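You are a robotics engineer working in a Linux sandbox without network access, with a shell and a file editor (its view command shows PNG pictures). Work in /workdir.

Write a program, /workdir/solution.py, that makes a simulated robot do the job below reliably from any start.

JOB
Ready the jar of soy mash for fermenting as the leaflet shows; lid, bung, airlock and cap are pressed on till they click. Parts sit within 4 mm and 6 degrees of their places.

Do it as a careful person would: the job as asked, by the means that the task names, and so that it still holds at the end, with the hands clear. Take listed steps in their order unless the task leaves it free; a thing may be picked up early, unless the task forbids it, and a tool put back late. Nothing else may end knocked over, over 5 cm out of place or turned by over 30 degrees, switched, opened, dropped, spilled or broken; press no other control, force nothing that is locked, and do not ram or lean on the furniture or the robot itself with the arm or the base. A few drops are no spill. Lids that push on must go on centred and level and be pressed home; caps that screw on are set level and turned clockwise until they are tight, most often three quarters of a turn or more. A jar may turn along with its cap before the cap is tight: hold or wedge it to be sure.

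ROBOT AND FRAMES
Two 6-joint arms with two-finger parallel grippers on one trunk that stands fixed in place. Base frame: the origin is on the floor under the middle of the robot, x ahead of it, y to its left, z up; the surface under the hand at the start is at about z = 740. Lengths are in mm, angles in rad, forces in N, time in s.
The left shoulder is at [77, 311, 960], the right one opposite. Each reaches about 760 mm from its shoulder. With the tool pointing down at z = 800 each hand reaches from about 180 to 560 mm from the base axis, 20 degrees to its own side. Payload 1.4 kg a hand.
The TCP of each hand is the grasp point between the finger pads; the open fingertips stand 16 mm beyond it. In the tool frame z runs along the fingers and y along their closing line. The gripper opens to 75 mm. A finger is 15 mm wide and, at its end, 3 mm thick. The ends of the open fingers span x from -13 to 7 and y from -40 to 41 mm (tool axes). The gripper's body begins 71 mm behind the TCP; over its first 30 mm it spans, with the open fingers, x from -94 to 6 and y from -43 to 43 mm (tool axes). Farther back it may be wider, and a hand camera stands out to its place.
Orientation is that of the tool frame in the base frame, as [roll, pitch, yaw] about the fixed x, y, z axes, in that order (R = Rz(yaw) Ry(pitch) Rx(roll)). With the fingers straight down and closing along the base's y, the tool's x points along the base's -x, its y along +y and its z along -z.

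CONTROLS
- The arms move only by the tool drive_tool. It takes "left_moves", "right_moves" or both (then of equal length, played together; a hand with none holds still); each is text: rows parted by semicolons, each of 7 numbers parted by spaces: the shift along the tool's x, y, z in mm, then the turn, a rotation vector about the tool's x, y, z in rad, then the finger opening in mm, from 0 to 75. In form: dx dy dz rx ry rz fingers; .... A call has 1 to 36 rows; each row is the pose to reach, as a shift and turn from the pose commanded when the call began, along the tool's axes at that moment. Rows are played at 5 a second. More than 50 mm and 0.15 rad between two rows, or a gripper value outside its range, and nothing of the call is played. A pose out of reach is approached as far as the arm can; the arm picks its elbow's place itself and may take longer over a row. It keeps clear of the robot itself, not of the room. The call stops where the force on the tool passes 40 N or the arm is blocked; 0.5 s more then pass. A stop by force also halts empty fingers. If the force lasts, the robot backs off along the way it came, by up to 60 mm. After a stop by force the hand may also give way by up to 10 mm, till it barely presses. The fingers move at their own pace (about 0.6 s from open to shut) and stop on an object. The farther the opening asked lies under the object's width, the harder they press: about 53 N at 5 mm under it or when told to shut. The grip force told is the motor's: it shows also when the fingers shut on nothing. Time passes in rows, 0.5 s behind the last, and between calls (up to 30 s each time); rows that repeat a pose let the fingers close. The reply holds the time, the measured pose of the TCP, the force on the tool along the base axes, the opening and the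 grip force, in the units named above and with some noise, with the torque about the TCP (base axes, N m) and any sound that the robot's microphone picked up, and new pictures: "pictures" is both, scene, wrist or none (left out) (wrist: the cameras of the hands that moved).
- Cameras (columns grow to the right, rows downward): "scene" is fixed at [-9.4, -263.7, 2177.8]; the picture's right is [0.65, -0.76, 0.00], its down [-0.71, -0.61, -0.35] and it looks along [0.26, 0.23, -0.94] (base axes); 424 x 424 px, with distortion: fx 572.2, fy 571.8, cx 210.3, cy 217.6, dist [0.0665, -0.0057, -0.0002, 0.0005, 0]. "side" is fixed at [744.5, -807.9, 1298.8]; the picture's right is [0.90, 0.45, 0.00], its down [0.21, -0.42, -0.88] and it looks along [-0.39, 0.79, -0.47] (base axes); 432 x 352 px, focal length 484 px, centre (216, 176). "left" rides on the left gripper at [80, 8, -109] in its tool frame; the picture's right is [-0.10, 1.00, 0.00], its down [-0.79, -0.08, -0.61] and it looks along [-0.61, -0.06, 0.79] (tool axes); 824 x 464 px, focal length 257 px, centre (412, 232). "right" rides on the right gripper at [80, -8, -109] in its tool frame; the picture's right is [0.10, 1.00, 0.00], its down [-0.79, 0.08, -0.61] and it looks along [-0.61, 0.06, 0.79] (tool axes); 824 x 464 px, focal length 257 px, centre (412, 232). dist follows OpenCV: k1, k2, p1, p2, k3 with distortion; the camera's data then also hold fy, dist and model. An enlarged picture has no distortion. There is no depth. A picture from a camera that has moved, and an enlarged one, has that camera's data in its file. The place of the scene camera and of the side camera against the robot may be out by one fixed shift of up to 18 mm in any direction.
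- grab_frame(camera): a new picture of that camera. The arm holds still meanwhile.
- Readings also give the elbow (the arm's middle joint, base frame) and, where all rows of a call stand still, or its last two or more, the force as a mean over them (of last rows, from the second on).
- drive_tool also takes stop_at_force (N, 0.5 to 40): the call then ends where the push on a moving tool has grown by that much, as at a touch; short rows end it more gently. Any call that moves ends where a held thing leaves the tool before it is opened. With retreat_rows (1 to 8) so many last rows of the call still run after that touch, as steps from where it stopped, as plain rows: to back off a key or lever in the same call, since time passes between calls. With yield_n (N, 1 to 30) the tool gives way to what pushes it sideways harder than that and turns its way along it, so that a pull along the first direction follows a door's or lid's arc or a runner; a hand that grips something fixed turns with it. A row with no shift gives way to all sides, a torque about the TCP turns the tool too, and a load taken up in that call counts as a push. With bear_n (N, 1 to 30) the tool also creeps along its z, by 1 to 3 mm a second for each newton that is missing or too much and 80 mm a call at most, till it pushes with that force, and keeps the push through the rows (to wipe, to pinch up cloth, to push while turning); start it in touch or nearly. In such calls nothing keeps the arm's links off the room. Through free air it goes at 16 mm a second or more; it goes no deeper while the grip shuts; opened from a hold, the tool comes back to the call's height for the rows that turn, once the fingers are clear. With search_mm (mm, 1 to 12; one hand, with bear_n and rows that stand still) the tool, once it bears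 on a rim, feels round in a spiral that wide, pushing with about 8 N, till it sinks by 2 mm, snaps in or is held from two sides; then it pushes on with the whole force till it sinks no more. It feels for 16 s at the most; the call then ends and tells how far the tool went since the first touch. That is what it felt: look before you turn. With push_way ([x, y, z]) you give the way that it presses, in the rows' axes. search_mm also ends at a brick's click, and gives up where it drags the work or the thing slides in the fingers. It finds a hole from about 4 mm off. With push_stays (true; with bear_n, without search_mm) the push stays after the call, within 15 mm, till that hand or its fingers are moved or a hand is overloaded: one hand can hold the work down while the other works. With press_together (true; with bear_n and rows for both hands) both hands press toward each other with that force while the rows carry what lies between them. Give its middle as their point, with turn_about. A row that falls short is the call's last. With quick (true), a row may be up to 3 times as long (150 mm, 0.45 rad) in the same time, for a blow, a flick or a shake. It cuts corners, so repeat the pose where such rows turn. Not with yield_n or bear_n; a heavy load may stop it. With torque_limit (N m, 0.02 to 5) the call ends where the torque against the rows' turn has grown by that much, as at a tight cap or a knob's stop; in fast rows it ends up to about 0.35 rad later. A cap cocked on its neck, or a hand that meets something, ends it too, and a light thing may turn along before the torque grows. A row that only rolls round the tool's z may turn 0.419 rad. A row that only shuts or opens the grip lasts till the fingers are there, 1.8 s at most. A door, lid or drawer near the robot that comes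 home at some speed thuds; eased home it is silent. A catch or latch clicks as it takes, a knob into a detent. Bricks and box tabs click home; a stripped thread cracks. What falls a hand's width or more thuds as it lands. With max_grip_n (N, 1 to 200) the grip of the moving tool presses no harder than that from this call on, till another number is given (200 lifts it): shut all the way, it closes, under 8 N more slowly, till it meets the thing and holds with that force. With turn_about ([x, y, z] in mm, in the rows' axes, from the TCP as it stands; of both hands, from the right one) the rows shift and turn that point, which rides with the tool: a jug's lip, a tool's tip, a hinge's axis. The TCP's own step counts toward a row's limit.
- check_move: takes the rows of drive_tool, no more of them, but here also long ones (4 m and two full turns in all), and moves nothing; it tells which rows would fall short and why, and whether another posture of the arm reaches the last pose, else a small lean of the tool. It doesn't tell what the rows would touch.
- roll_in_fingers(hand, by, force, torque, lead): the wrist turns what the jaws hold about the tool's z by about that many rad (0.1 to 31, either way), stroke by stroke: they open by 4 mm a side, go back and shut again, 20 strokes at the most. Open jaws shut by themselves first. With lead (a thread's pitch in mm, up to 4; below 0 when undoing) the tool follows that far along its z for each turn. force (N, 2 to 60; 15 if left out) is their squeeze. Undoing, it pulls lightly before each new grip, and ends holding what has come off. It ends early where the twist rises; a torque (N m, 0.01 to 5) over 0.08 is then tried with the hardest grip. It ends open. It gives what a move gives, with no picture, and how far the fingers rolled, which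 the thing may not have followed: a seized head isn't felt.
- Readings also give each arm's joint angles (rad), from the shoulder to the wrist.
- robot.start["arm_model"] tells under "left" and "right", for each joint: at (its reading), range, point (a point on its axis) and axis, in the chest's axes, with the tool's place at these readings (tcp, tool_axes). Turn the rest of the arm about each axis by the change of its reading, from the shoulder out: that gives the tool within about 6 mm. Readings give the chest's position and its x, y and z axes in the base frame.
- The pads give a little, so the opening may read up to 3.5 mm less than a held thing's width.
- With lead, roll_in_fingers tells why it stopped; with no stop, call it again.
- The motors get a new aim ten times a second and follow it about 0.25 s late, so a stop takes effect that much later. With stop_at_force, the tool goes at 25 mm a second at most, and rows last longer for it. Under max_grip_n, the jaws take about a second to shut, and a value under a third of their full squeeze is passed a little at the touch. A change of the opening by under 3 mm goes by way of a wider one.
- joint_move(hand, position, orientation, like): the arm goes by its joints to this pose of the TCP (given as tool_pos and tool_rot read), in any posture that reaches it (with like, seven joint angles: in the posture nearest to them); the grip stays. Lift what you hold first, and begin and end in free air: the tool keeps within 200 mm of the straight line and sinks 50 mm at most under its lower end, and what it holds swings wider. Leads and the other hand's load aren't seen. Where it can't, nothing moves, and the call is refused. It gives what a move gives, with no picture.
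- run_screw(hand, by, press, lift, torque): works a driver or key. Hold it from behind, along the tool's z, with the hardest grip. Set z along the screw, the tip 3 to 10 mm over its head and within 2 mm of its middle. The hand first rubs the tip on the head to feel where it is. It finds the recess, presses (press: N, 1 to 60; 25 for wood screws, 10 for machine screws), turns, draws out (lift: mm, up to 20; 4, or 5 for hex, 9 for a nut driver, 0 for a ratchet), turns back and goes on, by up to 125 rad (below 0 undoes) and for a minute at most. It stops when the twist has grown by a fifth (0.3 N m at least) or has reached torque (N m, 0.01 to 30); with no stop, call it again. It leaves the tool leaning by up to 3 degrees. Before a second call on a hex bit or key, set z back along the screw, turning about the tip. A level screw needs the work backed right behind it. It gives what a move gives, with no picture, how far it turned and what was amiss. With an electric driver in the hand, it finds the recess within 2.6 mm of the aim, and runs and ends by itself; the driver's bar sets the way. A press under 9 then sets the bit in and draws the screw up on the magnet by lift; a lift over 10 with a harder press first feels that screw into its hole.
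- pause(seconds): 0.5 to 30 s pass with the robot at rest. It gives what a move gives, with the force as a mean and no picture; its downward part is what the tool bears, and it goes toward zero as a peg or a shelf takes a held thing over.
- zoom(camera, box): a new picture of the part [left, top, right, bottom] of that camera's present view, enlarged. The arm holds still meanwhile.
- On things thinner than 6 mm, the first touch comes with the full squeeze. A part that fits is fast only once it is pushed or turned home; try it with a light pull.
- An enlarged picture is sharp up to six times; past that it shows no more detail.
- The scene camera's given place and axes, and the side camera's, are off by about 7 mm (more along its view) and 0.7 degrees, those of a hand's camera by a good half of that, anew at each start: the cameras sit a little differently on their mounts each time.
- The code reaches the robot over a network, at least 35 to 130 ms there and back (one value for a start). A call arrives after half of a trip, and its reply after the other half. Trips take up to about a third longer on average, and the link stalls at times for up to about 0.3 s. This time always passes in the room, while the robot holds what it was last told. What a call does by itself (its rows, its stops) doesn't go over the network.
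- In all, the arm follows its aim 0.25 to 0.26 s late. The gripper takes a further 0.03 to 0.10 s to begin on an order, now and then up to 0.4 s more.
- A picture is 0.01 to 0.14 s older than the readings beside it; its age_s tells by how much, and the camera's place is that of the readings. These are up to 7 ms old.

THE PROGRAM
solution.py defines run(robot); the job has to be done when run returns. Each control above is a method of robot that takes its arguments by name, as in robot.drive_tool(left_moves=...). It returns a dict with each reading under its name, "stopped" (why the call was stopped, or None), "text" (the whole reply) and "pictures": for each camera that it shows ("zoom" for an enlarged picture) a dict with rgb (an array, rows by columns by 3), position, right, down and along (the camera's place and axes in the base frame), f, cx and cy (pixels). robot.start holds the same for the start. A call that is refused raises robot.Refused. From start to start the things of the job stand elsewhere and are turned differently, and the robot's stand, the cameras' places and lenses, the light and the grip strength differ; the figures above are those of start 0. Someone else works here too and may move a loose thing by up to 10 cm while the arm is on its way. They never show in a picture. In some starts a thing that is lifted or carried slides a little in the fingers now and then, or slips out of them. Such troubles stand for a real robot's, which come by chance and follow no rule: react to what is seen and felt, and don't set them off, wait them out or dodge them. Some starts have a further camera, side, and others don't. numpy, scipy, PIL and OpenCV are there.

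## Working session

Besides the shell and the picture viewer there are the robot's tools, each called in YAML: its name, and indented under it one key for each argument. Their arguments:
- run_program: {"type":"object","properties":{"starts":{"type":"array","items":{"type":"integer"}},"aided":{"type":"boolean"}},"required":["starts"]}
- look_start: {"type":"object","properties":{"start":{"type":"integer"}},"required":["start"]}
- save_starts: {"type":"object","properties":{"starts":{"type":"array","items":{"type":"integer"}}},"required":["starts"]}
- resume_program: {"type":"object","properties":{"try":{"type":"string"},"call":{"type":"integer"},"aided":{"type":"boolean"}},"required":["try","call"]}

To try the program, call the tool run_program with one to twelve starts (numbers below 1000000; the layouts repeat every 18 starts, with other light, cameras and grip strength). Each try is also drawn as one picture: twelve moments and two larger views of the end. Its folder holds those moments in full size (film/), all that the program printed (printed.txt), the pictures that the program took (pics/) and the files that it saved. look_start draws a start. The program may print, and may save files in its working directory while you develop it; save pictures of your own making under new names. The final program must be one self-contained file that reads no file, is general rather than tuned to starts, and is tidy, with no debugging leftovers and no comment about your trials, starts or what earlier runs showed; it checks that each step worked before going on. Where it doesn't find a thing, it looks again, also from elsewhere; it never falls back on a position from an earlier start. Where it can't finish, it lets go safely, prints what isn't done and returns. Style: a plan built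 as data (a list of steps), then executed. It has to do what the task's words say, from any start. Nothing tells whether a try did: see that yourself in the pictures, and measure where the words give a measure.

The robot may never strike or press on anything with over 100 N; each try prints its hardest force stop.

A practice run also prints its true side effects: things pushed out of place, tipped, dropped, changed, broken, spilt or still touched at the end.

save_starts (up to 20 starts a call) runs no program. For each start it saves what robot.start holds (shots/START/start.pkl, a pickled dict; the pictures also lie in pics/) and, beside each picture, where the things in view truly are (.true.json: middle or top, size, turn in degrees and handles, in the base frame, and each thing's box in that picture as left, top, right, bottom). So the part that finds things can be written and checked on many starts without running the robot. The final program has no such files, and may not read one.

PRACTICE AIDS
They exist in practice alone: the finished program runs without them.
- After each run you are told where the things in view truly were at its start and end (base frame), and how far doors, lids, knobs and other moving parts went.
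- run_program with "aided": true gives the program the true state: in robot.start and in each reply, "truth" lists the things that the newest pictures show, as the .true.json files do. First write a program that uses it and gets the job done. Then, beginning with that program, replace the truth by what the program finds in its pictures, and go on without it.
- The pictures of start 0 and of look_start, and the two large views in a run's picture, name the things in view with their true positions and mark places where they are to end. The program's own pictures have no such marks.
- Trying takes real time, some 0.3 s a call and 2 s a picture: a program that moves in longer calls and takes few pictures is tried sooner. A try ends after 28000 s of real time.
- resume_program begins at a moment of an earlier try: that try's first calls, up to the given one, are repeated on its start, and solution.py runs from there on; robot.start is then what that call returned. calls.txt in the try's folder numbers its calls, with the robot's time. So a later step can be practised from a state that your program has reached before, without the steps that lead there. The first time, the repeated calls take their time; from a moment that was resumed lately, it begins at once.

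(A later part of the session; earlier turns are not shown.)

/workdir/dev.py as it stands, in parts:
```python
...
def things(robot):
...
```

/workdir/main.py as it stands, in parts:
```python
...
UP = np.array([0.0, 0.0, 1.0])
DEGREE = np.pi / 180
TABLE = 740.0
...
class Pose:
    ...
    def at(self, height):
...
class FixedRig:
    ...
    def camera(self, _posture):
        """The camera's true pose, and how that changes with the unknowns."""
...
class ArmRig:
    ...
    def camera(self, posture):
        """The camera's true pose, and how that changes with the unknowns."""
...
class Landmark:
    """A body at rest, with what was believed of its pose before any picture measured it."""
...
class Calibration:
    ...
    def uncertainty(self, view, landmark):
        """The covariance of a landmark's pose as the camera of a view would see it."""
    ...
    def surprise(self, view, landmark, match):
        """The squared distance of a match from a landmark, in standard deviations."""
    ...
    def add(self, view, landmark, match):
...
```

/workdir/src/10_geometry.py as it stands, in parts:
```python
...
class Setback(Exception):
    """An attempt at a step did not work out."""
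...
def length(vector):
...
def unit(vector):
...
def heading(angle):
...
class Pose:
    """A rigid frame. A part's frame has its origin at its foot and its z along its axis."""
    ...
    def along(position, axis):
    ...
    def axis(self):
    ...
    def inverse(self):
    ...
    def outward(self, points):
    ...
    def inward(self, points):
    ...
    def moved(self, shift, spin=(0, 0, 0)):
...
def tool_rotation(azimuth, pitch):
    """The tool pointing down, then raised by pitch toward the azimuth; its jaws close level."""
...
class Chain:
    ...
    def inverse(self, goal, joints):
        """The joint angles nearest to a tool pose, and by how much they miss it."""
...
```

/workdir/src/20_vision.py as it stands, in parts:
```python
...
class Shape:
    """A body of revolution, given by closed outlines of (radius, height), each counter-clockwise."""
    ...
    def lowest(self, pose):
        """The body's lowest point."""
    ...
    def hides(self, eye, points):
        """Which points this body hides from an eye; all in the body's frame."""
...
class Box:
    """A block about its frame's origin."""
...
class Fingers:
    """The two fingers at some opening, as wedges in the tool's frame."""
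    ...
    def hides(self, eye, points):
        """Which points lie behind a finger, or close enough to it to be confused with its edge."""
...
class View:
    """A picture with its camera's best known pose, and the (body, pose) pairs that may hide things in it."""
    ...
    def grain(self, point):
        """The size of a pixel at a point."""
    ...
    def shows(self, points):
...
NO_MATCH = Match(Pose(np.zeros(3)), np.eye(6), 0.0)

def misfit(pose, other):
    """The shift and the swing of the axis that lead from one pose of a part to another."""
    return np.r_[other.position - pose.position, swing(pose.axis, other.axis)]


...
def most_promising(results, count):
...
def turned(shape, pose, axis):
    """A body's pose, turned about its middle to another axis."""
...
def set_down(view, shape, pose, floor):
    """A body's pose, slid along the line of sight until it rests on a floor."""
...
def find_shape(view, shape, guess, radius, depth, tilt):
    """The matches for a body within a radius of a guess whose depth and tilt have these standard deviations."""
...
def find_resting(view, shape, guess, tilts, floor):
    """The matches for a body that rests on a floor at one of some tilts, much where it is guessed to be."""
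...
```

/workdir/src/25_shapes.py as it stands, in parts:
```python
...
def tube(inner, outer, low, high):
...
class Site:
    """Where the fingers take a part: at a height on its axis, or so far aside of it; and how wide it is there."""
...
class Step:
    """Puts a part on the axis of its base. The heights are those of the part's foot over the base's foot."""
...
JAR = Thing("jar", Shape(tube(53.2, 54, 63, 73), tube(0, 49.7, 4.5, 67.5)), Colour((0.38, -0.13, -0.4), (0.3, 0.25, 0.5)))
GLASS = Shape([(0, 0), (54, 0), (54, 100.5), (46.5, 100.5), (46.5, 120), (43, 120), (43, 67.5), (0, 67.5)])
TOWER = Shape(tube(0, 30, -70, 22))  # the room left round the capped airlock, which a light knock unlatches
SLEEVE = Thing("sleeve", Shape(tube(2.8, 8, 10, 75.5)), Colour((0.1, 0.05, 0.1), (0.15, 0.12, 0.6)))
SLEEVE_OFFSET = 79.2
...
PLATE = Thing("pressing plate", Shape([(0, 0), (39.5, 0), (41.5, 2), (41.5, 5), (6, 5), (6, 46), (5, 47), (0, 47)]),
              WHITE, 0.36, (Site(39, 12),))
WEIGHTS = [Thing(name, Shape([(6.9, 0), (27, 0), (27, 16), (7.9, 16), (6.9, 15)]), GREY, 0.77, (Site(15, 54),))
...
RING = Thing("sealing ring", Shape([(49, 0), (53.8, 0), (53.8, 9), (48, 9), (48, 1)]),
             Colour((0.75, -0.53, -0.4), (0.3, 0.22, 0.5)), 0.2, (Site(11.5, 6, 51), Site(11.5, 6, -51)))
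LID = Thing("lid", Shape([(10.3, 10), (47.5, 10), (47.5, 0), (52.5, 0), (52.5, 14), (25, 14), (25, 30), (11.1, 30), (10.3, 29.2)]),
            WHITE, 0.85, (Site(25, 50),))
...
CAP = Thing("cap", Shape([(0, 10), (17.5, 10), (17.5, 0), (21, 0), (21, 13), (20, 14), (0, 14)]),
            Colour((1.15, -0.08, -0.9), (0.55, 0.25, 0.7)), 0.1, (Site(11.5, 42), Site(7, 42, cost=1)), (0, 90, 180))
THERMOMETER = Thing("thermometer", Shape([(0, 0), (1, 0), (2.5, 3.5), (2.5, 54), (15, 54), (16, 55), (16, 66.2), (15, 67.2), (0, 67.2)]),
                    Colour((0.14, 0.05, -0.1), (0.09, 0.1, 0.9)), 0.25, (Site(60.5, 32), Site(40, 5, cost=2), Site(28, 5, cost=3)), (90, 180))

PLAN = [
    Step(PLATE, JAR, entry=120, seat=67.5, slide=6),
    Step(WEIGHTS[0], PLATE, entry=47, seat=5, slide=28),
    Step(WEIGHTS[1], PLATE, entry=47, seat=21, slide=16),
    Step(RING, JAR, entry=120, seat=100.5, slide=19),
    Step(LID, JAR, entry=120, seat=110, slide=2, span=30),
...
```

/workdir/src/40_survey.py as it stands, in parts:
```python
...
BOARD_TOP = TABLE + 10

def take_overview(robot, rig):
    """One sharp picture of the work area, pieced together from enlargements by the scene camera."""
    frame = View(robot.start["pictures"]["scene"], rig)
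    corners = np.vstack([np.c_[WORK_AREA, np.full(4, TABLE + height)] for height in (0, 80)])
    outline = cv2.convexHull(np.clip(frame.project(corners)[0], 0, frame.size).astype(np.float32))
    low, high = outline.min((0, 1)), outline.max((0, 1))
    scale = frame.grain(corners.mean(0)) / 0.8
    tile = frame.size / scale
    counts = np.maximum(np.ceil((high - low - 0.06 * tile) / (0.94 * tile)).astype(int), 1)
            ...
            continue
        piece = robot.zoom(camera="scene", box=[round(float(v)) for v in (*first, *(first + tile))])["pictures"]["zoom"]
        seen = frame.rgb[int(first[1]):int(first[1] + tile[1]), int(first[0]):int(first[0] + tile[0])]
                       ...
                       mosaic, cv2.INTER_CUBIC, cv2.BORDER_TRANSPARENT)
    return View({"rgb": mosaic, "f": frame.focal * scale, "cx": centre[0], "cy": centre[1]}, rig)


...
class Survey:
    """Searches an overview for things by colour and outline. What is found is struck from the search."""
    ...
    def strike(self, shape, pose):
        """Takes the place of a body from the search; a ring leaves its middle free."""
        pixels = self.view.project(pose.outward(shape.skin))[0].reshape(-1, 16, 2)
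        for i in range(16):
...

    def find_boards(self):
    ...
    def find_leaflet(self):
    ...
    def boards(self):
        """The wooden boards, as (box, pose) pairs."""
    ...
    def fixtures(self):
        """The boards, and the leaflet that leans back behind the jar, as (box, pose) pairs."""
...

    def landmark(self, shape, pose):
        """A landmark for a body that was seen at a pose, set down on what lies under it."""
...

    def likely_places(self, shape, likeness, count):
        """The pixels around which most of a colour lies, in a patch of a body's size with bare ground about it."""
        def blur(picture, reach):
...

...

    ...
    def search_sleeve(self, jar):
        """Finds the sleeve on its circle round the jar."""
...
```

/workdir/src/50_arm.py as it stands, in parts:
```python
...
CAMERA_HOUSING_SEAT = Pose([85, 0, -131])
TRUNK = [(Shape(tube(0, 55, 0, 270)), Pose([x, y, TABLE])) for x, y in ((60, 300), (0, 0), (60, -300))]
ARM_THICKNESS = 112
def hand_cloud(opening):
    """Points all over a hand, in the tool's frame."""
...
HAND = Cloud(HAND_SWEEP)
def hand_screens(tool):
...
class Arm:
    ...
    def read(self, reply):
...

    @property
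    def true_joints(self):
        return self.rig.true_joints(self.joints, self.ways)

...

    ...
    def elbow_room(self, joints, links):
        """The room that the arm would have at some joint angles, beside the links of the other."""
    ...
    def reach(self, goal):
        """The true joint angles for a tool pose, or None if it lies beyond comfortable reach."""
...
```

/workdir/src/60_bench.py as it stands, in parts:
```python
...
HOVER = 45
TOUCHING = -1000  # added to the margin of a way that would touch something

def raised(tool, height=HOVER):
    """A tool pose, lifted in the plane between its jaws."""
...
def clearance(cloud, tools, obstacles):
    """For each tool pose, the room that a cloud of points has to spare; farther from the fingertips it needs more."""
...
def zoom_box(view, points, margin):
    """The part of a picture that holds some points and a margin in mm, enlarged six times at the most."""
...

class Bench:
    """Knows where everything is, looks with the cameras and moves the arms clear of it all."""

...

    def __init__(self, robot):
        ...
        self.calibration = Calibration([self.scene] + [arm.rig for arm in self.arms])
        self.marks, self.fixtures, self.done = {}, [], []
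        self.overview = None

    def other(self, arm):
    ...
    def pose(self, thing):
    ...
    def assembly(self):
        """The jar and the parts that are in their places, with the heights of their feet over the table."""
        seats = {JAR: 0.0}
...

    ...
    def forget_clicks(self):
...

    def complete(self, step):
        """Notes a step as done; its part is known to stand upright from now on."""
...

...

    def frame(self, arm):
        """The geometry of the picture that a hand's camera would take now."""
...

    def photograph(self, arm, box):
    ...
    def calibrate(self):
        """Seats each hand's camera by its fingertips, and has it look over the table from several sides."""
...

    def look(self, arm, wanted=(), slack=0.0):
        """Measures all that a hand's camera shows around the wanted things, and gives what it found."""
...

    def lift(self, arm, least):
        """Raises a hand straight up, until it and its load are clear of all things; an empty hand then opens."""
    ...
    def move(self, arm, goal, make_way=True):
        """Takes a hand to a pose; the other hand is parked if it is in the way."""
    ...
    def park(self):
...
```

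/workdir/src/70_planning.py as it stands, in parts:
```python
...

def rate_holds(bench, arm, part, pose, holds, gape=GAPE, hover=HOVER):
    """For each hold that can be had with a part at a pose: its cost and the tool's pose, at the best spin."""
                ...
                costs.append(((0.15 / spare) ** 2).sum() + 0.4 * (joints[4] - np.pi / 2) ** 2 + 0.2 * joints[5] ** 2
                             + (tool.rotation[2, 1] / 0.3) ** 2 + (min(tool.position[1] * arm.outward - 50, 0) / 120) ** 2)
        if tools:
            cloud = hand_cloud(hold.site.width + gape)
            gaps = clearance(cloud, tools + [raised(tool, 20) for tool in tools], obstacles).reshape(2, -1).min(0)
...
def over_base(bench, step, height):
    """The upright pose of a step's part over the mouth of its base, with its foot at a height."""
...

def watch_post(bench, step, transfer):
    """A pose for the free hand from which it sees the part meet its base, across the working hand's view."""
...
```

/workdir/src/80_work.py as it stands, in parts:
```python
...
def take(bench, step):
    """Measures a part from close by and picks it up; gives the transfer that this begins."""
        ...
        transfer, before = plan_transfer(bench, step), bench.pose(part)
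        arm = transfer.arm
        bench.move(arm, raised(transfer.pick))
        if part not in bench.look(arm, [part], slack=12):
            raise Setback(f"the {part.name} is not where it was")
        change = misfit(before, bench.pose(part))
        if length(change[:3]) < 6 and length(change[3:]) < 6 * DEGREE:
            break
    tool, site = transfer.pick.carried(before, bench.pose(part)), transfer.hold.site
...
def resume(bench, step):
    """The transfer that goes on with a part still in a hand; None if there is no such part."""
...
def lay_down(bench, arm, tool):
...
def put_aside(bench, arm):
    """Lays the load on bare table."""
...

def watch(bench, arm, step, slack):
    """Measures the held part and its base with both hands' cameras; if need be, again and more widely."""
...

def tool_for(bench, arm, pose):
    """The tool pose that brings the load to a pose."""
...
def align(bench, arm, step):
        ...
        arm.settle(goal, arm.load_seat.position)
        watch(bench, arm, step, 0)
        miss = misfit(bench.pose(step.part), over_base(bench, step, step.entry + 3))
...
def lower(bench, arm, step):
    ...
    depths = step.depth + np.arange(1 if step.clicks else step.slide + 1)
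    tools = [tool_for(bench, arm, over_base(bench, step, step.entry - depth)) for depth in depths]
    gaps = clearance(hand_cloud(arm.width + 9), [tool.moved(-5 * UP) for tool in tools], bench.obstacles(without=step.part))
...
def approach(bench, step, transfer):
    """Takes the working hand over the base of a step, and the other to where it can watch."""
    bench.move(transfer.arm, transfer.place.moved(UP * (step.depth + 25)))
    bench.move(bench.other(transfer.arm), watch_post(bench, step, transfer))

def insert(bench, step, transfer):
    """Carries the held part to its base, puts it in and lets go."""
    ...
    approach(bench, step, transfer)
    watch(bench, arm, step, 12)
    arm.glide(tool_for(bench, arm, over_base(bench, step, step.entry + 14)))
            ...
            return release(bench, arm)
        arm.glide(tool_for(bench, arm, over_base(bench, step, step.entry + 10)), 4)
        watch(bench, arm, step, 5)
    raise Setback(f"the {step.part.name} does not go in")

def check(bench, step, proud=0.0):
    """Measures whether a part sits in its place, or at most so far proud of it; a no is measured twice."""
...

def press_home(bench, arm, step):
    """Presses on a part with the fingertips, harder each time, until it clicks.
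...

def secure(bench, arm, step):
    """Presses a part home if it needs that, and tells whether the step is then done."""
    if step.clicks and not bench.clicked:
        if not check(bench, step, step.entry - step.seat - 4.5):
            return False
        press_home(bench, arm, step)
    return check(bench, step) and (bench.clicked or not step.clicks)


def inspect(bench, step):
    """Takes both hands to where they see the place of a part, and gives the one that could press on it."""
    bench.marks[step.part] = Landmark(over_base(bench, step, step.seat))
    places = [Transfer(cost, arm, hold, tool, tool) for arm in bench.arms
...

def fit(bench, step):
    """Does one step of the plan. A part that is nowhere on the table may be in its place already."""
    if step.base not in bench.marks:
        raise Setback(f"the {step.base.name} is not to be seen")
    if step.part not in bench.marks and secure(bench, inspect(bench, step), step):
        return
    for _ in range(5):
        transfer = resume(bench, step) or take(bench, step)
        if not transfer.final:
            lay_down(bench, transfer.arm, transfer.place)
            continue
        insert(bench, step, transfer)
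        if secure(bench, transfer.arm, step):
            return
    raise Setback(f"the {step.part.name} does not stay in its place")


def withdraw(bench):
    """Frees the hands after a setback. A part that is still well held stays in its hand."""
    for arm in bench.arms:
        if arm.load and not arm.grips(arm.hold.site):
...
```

```bash
cd /workdir && python3 - <<'EOF'
def sub(path,old,new,count=1):
    s=open(path).read();assert s.count(old)>=1,(path,old[:60]);open(path,'w').write(s.replace(old,new,count))
def between(path,a,b,new):
    s=open(path).read();i=s.index(a);j=s.index(b,i) if b else len(s);open(path,'w').write(s[:i]+new+s[j:])
p='src/25_shapes.py'
sub(p,'Step(PLATE, JAR, entry=120, seat=67.5, slide=6)','Step(PLATE, JAR, entry=120, seat=65.5, slide=8)')
sub(p,'Site(28, 5, cost=3)), (90, 180))','Site(28, 5, cost=3)), (76, 90, 180))')
sub(p,'WHITE, 0.36, (Site(39, 12),))','WHITE, 0.36, (Site(39, 12),), (0, 131))')
sub(p,'''    @property
    def depth(self):''','''    def __str__(self):
        return f"fit the {self.part.name} to the {self.base.name}"

    @property
    def depth(self):''')
p='src/50_arm.py'
sub(p,'TRUNK = [(Shape(tube(0, 55, 0, 270)), Pose([x, y, TABLE])) for x, y in ((60, 300), (0, 0), (60, -300))]',
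'''TRUNK = [(Box(326, 960, 236), Pose([0, 0, TABLE]))] + [
    (Shape(tube(0, 64, 0, 270)), Pose([x, y, TABLE])) for x, y in ((60, 300), (0, 0), (60, -300))]''')
p='src/40_survey.py'
sub(p,'''def take_overview(robot, rig):
    """One sharp picture of the work area, pieced together from enlargements by the scene camera."""
    frame = View(robot.start["pictures"]["scene"], rig)
''','''def take_overview(robot, camera, rig, posture=None):
    """One sharp picture of the work area, pieced together from enlargements by a camera that looks down on it."""
    frame = View(robot.grab_frame(camera=camera)["pictures"][camera], rig, posture)
''')
sub(p,'robot.zoom(camera="scene", box','robot.zoom(camera=camera, box')
sub(p,'"cx": centre[0], "cy": centre[1]}, rig)','"cx": centre[0], "cy": centre[1]}, rig, posture)')
sub(p,'''        """Takes the place of a body from the search; a ring leaves its middle free."""
''','''        """Takes the place of a body from the search; a ring leaves its middle free."""
''')
between(p,'    def landmark(self, shape, pose):','    def likely_places','''    def floor(self, view, shape, pose):
        """The height of the ground under a body that a view shows at a pose, and whether that ground is level."""
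        place = set_down(view, shape, pose, TABLE + 5).at(shape.middle)
        aside = min([board.distance(frame.inward(place) * [1, 1, 0]) for board, frame in self.boards()], default=0)
        return BOARD_TOP if aside < 0 else TABLE, aside <= -10 or aside > shape.radius + 8

    def landmark(self, view, shape, pose, lean):
        """A landmark for a body that a view shows at a pose, right to about a lean, set down on what lies under it."""
        floor, level = self.floor(view, shape, pose)
        if level and abs(pose.axis[2]) > np.cos(lean):
            return Landmark(set_down(view, shape, turned(shape, pose, UP * np.sign(pose.axis[2])), floor), 20, 0.5, 0.005)
        return Landmark(set_down(view, shape, pose, floor), 20, 4, 0.25)

''')
p='src/60_bench.py'
sub(p,'''        self.marks, self.fixtures, self.done = {}, [], []
        self.overview = None
''','''        self.overview, self.fixtures = None, []
        self.marks, self.done = {}, []
        self.tried, self.refuted = [], []  # tool poses used in this step; places where its part was not found
''')
between(p,'    def complete(self, step):','    def frame(self, arm):','''    def stand(self, thing, position, doubt=2.0):
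        """Gives a thing a new landmark, upright and at a well known height."""
        self.marks[thing] = Landmark(Pose(position), doubt, 0.7, 0.007)

    def complete(self, step):
        self.stand(step.part, self.pose(step.part).position)
        self.done.append(step)
        self.tried, self.refuted = [], []
        self.forget_clicks()

    def obstacles(self, without=None):
        bulk = {JAR: GLASS, CAP: TOWER if CAP in self.assembly else CAP.shape}
        return TRUNK + self.fixtures + [(bulk.get(thing, thing.shape), self.pose(thing))
                                        for thing in self.marks if thing is not without]

    def screens(self, seen):
        """What can hide a thing. The sleeve is too faint to be measured through the glass."""
        return [(GLASS if (thing, seen) == (JAR, SLEEVE) else thing.shape, self.pose(thing))
                for thing in self.marks if thing is not seen and not thing.clear]

    def adjust(self):
        self.calibration.adjust()
        self.fixtures = self.overview.fixtures()

    def survey(self):
        """Parks the arms and finds everything anew from above, except for the jar if that is still in its place."""
        self.park()
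        self.overview = Survey(take_overview(self.robot, "scene", self.scene))
        self.overview.find_boards()
        kept = [arm.load for arm in self.arms] + [*self.assembly, SLEEVE] * self.jar_in_place()
        self.marks = {thing: mark for thing, mark in self.marks.items() if thing in kept}
        self.search(self.overview, self.refuted)

    def seek(self, thing):
        """Makes sure that a thing's place is known; if need be, the hands' cameras look down on the table for it."""
        for arm in self.arms:
            if thing not in self.marks and not arm.load:
                self.move(self.other(arm), self.other(arm).parking)
                self.move(arm, Pose([400, 200 * arm.outward, 985], tool_rotation(0, -25 * DEGREE)))
                survey = Survey(take_overview(self.robot, arm.side, arm.rig, arm.posture))
                survey.view.screens.append((Fingers(arm.width), arm.tool))
                self.search(survey, [])
        if thing not in self.marks:
            raise Setback(f"the {thing.name} is not to be seen")

    def jar_in_place(self):
        if not self.assembly.keys() <= self.marks.keys():
            return False
        shapes = stacked(seats_after(self.done)), stacked(seats_after(PLAN[:len(self.done) + 1]))
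        return any(match.quality > 0.55 for shape in shapes
                   for match in find_shape(self.overview.view, shape, self.pose(JAR), 5, 3, 0.01))

    def search(self, survey, refuted):
        """Finds the things whose places are not known in a picture from above."""
        for thing in self.marks:
            survey.strike(thing.shape, self.pose(thing))
        if JAR not in self.marks:
            self.find_loose(survey, LID, 0.8, refuted)  # first, as it looks much like the jar
            self.find_assembly(survey)
        if JAR in self.marks:
            survey.strike(GLASS, self.pose(JAR))
            self.find_sleeve(survey)
        for step in PLAN[len(self.done):][:1]:
            if step.base in self.marks:
                survey.strike(step.part.shape, Pose(self.pose(step.base).at(step.seat)))
        for thing in self.SEARCH_ORDER:
            if thing is RING:
                survey.find_leaflet()
            self.find_loose(survey, thing, 0.4 if survey is self.overview else 0.6, refuted)
        self.adjust()

    def enter(self, survey, thing, shape, mark, match):
        self.marks[thing] = mark
        self.calibration.add(survey.view, mark, match)
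        survey.strike(shape, match.pose)
        survey.view.screens.append((shape, mark.pose))

    def find_loose(self, survey, thing, least_quality, refuted):
        if thing in self.marks or thing in self.assembly:
            return
        match = survey.search(thing.shape, thing.colour.likeness(survey.tints), thing.rests)
        if match.quality >= least_quality:
            mark = self.overview.landmark(survey.view, thing.shape, match.pose, 25 * DEGREE)
            if all(length(mark.pose.at(thing.shape.middle) - place) > 12 for place in refuted):
                self.enter(survey, thing, thing.shape, mark, match)

    def find_assembly(self, survey):
        """Finds the jar with all that is on it."""
        shape = stacked(self.assembly)
        likeness = np.max([thing.colour.likeness(survey.tints) for thing in self.assembly if thing.shape.radius > 25], 0)
        match = survey.search(shape, likeness, [0], 0.02)
        if match is not NO_MATCH:
            jar = Pose(set_down(survey.view, shape, turned(shape, match.pose, UP), TABLE + shape.corners[:, 1].min()).position)
            for thing, seat in self.assembly.items():
                self.stand(thing, jar.at(seat), 8)
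            self.enter(survey, JAR, shape, Landmark(jar, 20, 0.5, 0.003), match)

    def find_sleeve(self, survey):
        jar = self.pose(JAR)
        match = NO_MATCH if SLEEVE in self.marks else survey.search_sleeve(jar)
        if match is not NO_MATCH:
            place = jar.position + SLEEVE_OFFSET * unit((match.pose.position - jar.position) * [1, 1, 0])
            self.enter(survey, SLEEVE, SLEEVE.shape, Landmark(Pose(place), 20, 0.5, 0.003), match)

''')
between(p,'''        """The jar and the parts that are in their places, with''','''    @property
    def clicked''','''        return seats_after(self.done)

''')
sub(p,'''class Bench:''','''def seats_after(steps):
    """The jar and the parts that some steps put on it, with the heights of their feet over the table."""
    seats = {JAR: 0.0}
    for step in steps:
        if step.base in seats:
            seats[step.part] = seats[step.base] + step.seat
    return seats


def stacked(seats):
    """The shape of some parts together."""
    return Shape(*[outline + [0, seat] for thing, seat in seats.items() if not thing.clear for outline in thing.shape.outlines])


class Bench:''')
between(p,'    def look(self, arm','    def lift(self','''    def look(self, arm, wanted=(), loose=False):
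        """Measures all that a hand's camera shows around the wanted things; gives the quality of each sighting."""
        frame = self.frame(arm)
        box = [0, 0, *frame.size.tolist()]
        if wanted:
            doubt = max(self.calibration.uncertainty(frame, self.marks[thing]).diagonal()[:3].max() for thing in wanted) ** 0.5
            points = np.vstack([self.pose(thing).outward(thing.shape.skin) for thing in wanted])
            box = zoom_box(frame, points, 3 + 3 * doubt + SLACK * loose)
        view = self.photograph(arm, box)
        hands = [(Fingers(hand.width), hand.tool) for hand in self.arms] + hand_screens(self.other(arm).tool)
        found = {}
        for thing in sorted(self.marks, key=lambda thing: (thing not in wanted, -thing.shape.size)):
            view.screens = hands + self.screens(thing)
            middle, skin = self.pose(thing).at(thing.shape.middle), self.pose(thing).outward(thing.shape.skin)
            if view.grain(middle) > thing.shape.size / 14 or view.shows(skin).mean() < (0.15 if thing in wanted else 0.5):
                continue
            match = self.sight_loose(view, thing) if loose and thing in wanted else self.sight(view, thing)
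            if match.quality > (0.4 if thing in wanted else 0.55):
                self.calibration.add(view, self.marks[thing], match)
                found[thing] = match.quality
                if len(found) < 3 and not wanted:
                    self.adjust()
        view.rgb = None
        self.adjust()
        return found

    def matches(self, view, thing, slack=0.0):
        """The matches for a thing as far around its landmark as that is uncertain, and some slack more."""
        mark = self.marks[thing]
        covariance, ray = self.calibration.uncertainty(view, mark), unit(mark.pose.position - view.pose.position)
        spread = np.sqrt(covariance.diagonal())
        return find_shape(view, thing.shape, mark.pose, min(3 * spread[:3].max() + slack, 45),
                          np.sqrt(ray @ covariance[:3, :3] @ ray) + slack / 4, np.median(spread[3:]) + slack / 400)

    def sight(self, view, thing):
        """The best match for a thing that agrees with its landmark."""
        rated = [(match, self.calibration.surprise(view, self.marks[thing], match)) for match in self.matches(view, thing)]
        rated = [(match.quality - surprise / 300, match) for match, surprise in rated if surprise < SURPRISING]
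        return max(rated, key=lambda result: result[0], default=(0, NO_MATCH))[1]

    def sight_loose(self, view, thing):
        """The best match for a thing that may have shifted or tipped; if it has, it gets a new landmark."""
        mark, shape = self.marks[thing], thing.shape
        match = best_of(self.matches(view, thing, SLACK))
        grounded = shape.lowest(mark.pose)[2] < BOARD_TOP + 15
        if grounded and NO_MATCH.quality < match.quality < 0.8:
            match = best_of([match] + find_resting(view, shape, match.pose, thing.rests, self.overview.floor(view, shape, match.pose)[0]))
        if match.quality < 0.6:
            return NO_MATCH
        if mark not in self.calibration.landmarks or self.calibration.surprise(view, mark, match) > SURPRISING:
            self.marks[thing] = (self.overview.landmark(view, shape, match.pose, 4 * DEGREE) if grounded
                                 else Landmark(match.pose, 20, 4, 0.25))
        return match

''')
sub(p,'''TOUCHING = -1000''','''SLACK = 12.0  # how far from its last place a loose thing is looked for
SURPRISING = 30.0  # the squared distance, in standard deviations, from which a match belies a landmark
TOUCHING = -1000''')
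sub('src/20_vision.py','''def misfit(pose''','''def best_of(matches):
    return max(matches, key=lambda match: match.quality)


def misfit(pose''')

p='src/70_planning.py'
sub(p,'''(min(tool.position[1] * arm.outward - 50, 0) / 120) ** 2)
''','''(min(tool.position[1] * arm.outward - 50, 0) / 120) ** 2
                             + 2 * sum(likeness(tool, tried) for tried in bench.tried))
''')
sub(p,'''def rate_holds(''','''def likeness(tool, other):
    """One for the same tool pose, fading within some 40 mm and 20 degrees."""
    return np.exp(8 * ((tool.rotation * other.rotation).sum() - 3) - (length(tool.position - other.position) / 40) ** 2)


def rate_holds(''')
between(p,'def watch_post',None,'''def share_seen(eye, points, screens):
    return 1 - np.any([body.hides(pose.inward(eye), pose.inward(points)) for body, pose in screens], 0).mean()


def watch_post(bench, step, transfer):
    """A pose for the free hand from which it sees the part meet its base, across the working hand's view."""
    worker, watcher, part, base = transfer.arm, bench.other(transfer.arm), step.part.shape, step.base.shape
    held, working = over_base(bench, step, step.entry + 3), transfer.place.moved(UP * (step.depth + 3))
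    screens = [(body, pose) for body, pose in bench.screens(step.base) if body is not part]
    screens += hand_screens(working) + [(Fingers(transfer.hold.site.width), working)]
    sights = [(held.outward(part.skin), screens)] + [
        (bench.pose(step.base).outward(base.skin[base.skin[:, 2] >= share * base.height]), screens + [(part, held)])
        for share in (0, 0.7)]
    passed = transfer.place, working, worker.tool, raised(working)
    obstacles = bench.obstacles() + [(HAND, tool) for tool in passed]
    links = np.vstack([worker.chain.links(worker.chain.inverse(tool, worker.true_joints)[0]) for tool in passed])
    own_view = unit(held.position - (working * worker.rig.seat).position)
    posts = []
    for azimuth, elevation, distance in itertools.product(np.arange(-130, 31, 10) * DEGREE * watcher.outward,
                                                          np.array([18, 28, 38, 50]) * DEGREE, (300, 360)):
        view = heading(azimuth) * np.cos(elevation) - UP * np.sin(elevation)
        eye, rotation = held.position - distance * view, tool_rotation(azimuth, 58 * DEGREE - elevation)
        tool = Pose(eye - rotation @ watcher.rig.seat.position, rotation)
        joints = watcher.reach(tool)
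        if joints is None or min(clearance(hand_cloud(75), [tool], obstacles)[0], watcher.elbow_room(joints, links)) < 20:
            continue
        seen = np.prod([0.05 + share_seen(eye, points, hiding) for points, hiding in sights])
        effort = distance / 2000 + length(tool.position - watcher.tool.position) / 5000
        posts.append((seen * length(np.cross(own_view, view)) * np.cos(elevation) * np.exp(-2 * effort), tool))
    if not posts:
        raise Setback(f"there is no place from which to watch the {step.base.name}")
    return most_promising(posts, 1)[0]
''')

p='src/80_work.py'
between(p,'''        arm = transfer.arm
        bench.move(arm, raised(transfer.pick))''','        change = misfit','''        arm = transfer.arm
        bench.tried.append(transfer.pick)
        bench.move(arm, raised(transfer.pick))
        if part not in bench.look(arm, [part], loose=True):
            bench.refuted.append(before.at(part.shape.middle))
            raise Setback(f"the {part.name} is not where it was")
''')
between(p,'def watch(','def tool_for','''def watch(bench, arm, step, doubt):
    """Measures the held part and its base afresh with both hands' cameras; if need be, again and more widely."""
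    expected = bench.pose(step.base).position
    for doubt in doubt, doubt + 5:
        bench.marks[step.part] = Landmark(bench.pose(step.part), doubt, doubt, 1.5 * DEGREE * doubt)
        bench.stand(step.base, expected, doubt)
        found = {}
        for hand in arm, bench.other(arm):
            for thing, quality in bench.look(hand, [step.part, step.base]).items():
                found[thing] = max(quality, found.get(thing, 0))
        if min(found.get(step.part, 0), found.get(step.base, 0)) > 0.6:
            arm.load_seat = arm.tool.inverse() * bench.marks[step.part].pose
            return bench.shift_assembly(step.base, bench.pose(step.base).position - expected)
    missing = min(step.base, step.part, key=lambda thing: found.get(thing, 0))
    if missing is step.base:
        del bench.marks[missing]
    raise Setback(f"the {missing.name} is not to be seen")


''')
sub('src/60_bench.py','''    def complete(self, step):''','''    def shift_assembly(self, leader, shift):
        """Where the jar or a part on it was found to have moved, all the rest has gone along."""
        if leader in self.assembly and length(shift) > 4:
            for thing in [*self.assembly, SLEEVE]:
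                if thing in self.marks and thing is not leader:
                    self.stand(thing, self.pose(thing).position + shift * [1, 1, 0], 4)

    def complete(self, step):''')
sub(p,'watch(bench, arm, step, 0)','watch(bench, arm, step, 1.5)')
sub(p,'watch(bench, arm, step, 12)','watch(bench, arm, step, 5)')
sub(p,'''step.entry + 10)), 4)
        watch(bench, arm, step, 5)''','''step.entry + 10)), 4)
        watch(bench, arm, step, 3)''')
sub(p,'''    tools = [tool_for(bench, arm, over_base(bench, step, step.entry - depth)) for depth in depths]''','''    tools = [tool_for(bench, arm, over_base(bench, step, height)) for height in step.entry - depths]''')
sub(p,'''    bench.move(transfer.arm, transfer.place.moved(UP * (step.depth + 25)))
''','''    bench.tried.append(transfer.place)
    bench.move(transfer.arm, transfer.place.moved(UP * (step.depth + 25)))
''')
between(p,'def check(','def press_home','''def check(bench, arm, step, proud=0.0):
    """Measures whether a part sits in its place, or at most so far proud of it; a no is measured twice.

    A part that is not seen on its base at all is no longer among the known things.
    """
    for hands, doubt in ((arm, bench.other(arm)), 2.5), ((bench.other(arm), arm), 6):
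        expected = over_base(bench, step, step.seat + proud / 3)
        bench.marks[step.part] = Landmark(expected, doubt, doubt + proud / 3, 1.5 * DEGREE * doubt)
        quality = max(bench.look(hand, [step.part, step.base]).get(step.part, 0) for hand in hands)
        miss = misfit(over_base(bench, step, step.seat), bench.pose(step.part))
        seen = quality > 0.6 and miss[2] > -4
        if seen and length(miss[:2]) < 4 and miss[2] < 3 + proud and length(miss[3:]) < (8 if proud else 5) * DEGREE:
            return True
    if not seen:
        del bench.marks[step.part]
    return False


''')
between(p,'def secure(','def inspect','''def secure(bench, arm, step):
    """Tells whether a part that was let go is home: seen in its place, or heard to click when pressed there."""
    if not step.clicks:
        return check(bench, arm, step)
    if not bench.clicked and check(bench, arm, step, step.entry - step.seat - 4.5):
        press_home(bench, arm, step)
    if bench.clicked:
        bench.stand(step.part, over_base(bench, step, step.seat).position)
    return bench.clicked


''')
between(p,'def fit(','def withdraw','''def fit(bench, step):
    """Does one step of the plan. A part that is nowhere on the table may be in its place already."""
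    bench.seek(step.base)
    if step.part not in bench.marks and secure(bench, inspect(bench, step), step):
        return
    bench.seek(step.part)
    for _ in range(5):
        transfer = resume(bench, step) or take(bench, step)
        if not transfer.final:
            lay_down(bench, transfer.arm, transfer.place)
            continue
        insert(bench, step, transfer)
        if secure(bench, transfer.arm, step):
            return
        if step.part not in bench.marks:
            break
    raise Setback(f"the {step.part.name} does not stay in its place")


''')
open('src/90_run.py','w').write('''# ---------------------------------------------------------------------------------- the job

TROUBLES = Setback, ValueError, ArithmeticError, cv2.error


def persist(bench, action, *arguments):
    """Tries an action until it works, and tells whether it did. Each new try starts from a fresh survey."""
    for setbacks in range(6):
        try:
            if setbacks:
                withdraw(bench)
                bench.survey()
            action(bench, *arguments)
            return True
        except (*TROUBLES, bench.robot.Refused) as trouble:
            print(f"Setback: {trouble}.")
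    return False


def prepare(bench):
    if bench.overview is None:
        bench.survey()
    bench.calibrate()
    bench.seek(JAR)


def finish(bench):
    """Lays down what a hand still holds, and takes both hands clear."""
    for arm in bench.arms:
        if arm.load:
            put_aside(bench, arm)
    bench.park()


def carry_out(bench, plan):
    for step in plan:
        if not persist(bench, fit, step):
            return
        bench.complete(step)


def report(bench, cleared):
    undone = [str(step) for step in PLAN[len(bench.done):]]
    if sum(arm.latches for arm in bench.arms) < sum(step.clicks for step in bench.done):
        undone.append("press home a part that was heard to pop loose again")
    if not cleared:
        undone.append("take the hands clear")
    print("Not done: " + "; ".join(undone) + "." if undone else "The jar is ready.")


def run(robot):
    bench = Bench(robot)
    if persist(bench, prepare):
        carry_out(bench, PLAN)
    report(bench, persist(bench, finish))
''')
EOF
python3 build.py; cat t11.py t15.py; grep -n "landmark\|screens(" src/*.py | grep -v "^src/35" | cut -c1-140
```

```text
from ld import *
import main
class Fake:
    Refused=KeyError
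    def __init__(s,st): s.start=st
def fake_send(self,aims,**o):
    self.joints=aims[-1].copy();self.rows=getattr(self,'rows',0)+len(aims)
Arm.send=fake_send;Arm.anchor=lambda s:None
def desc(arm,t):
    z=t.axis;return 'az%4.0f p%3.0f q%s'%(np.arctan2(z[1],z[0])/DEGREE,np.arccos(-z[2])/DEGREE,arm.chain.solve(t).round(1))
for run in sys.argv[1:]:
  d=log(run);main.take_overview=lambda r,rig:View(d['over'],rig)
  B=Bench(Fake(d['start']));t0=time.time();B.survey();print(run,'survey %.0fs'%(time.time()-t0),[t.name for t in B.SEARCH_ORDER+[SLEEVE] if t not in B.marks])
  for step in PLAN:
    for k in range(3):
      t0=time.time();T=None
      try:
        T=plan_transfer(B,step);t1=time.time()
        T.arm.opening=75;B.move(T.arm,raised(T.pick));T.arm.load=step.part;T.arm.load_seat=T.pick.inverse()*B.marks[step.part].pose;T.arm.width=T.hold.site.width
        B.move(T.arm,T.place.moved(UP*(step.entry+25-step.seat-step.slide)));t2=time.time()
        W=watch_post(B,step,T) if T.final else B.other(T.arm).parking;B.move(B.other(T.arm),W);T.arm.load=None
      except Setback as e:
        print(step.part.name,e)
        for a in B.arms: a.load=None
        B.marks[step.part]=Landmark(over_base(B,step,step.seat));break
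      print('%-8s'%step.part.name[-8:],T.arm.side[0],'F' if T.final else 's','c%.1f h%.0f/%.0f ph%4.0f'%(T.cost,T.hold.site.height,T.hold.site.aside,T.hold.pitch/DEGREE),desc(T.arm,T.pick)[:12],'|',desc(T.arm,T.place)[:12],'W',W.position.round(),desc(B.other(T.arm),W)[:12],'%.1f %.1f %.1f'%(t1-t0,t2-t1,time.time()-t2))
      if T.final: B.marks[step.part]=Landmark(over_base(B,step,step.seat));break
      B.marks[step.part]=Landmark(T.place*T.arm.load_seat)
import sys,os,glob,pickle,time
from ld import *
def load_view(p):
    d=pickle.load(open(p,'rb'));v=View.__new__(View)
    v.rgb=cv2.imdecode(d['rgb'],1);v.size=np.array(v.rgb.shape[1::-1]);v.focal=d['f'];v.centre=d['c'];v.pose=d['pose'];v.screens=[];return v,d
if __name__=='__main__':
  SE=[67.5,72.5,88.5,100.5,110,130,132,162,188]
  for p in sorted(glob.glob('runs/02[345]_*/S*.pkl')):
    v,d=load_view(p)
    if not d['done']: continue
    s=Survey(v);s.find_boards()
    seats={JAR:0,**{st.part:h for st,h in zip(PLAN[:d['done']],SE)}}
    shape=Shape(*[o+[0,h] for t,h in seats.items() for o in t.shape.outlines if not t.clear])
    lk=np.maximum(JAR.colour.likeness(s.tints),WHITE.likeness(s.tints))
    t0=time.time();m=s.search(shape,lk,[0],TABLE+4.5);t1=time.time()
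    T=[rough(t).position for t in d['truth'] if t['name']=='mash jar']
    pos=v.at_height(v.project(m.pose.at(100))[0],840)
    s.strike(GLASS,Pose(np.r_[pos[:2],740]));m2=s.search(shape,lk,[0],TABLE+4.5)
    print(p[5:],d['done'],'q%.2f'%m.quality,pos[:2]-T[0][:2] if T else pos,'z%.0f'%m.pose.position[2],'second q%.2f'%m2.quality,m2.pose.position,'%.1fs'%(t1-t0))
src/40_survey.py:113:    def landmark(self, view, shape, pose, lean):
src/40_survey.py:114:        """A landmark for a body that a view shows at a pose, right to about a lean, set down on what lies under it."""
src/50_arm.py:28:def hand_screens(tool):
src/60_bench.py:5:SURPRISING = 30.0  # the squared distance, in standard deviations, from which a match belies a landmark
src/60_bench.py:92:        """Gives a thing a new landmark, upright and at a well known height."""
src/60_bench.py:113:    def screens(self, seen):
src/60_bench.py:180:            mark = self.overview.landmark(survey.view, thing.shape, match.pose, 25 * DEGREE)
src/60_bench.py:230:        hands = [(Fingers(hand.width), hand.tool) for hand in self.arms] + hand_screens(self.other(arm).tool)
src/60_bench.py:233:            view.screens = hands + self.screens(thing)
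src/60_bench.py:248:        """The matches for a thing as far around its landmark as that is uncertain, and some slack more."""
src/60_bench.py:256:        """The best match for a thing that agrees with its landmark."""
src/60_bench.py:262:        """The best match for a thing that may have shifted or tipped; if it has, it gets a new landmark."""
src/60_bench.py:270:        if mark not in self.calibration.landmarks or self.calibration.surprise(view, mark, match) > SURPRISING:
src/60_bench.py:271:            self.marks[thing] = (self.overview.landmark(view, shape, match.pose, 4 * DEGREE) if grounded
src/70_planning.py:121:    screens = [(body, pose) for body, pose in bench.screens(step.base) if body is not part]
src/70_planning.py:122:    screens += hand_screens(working) + [(Fingers(transfer.hold.site.width), working)]
```

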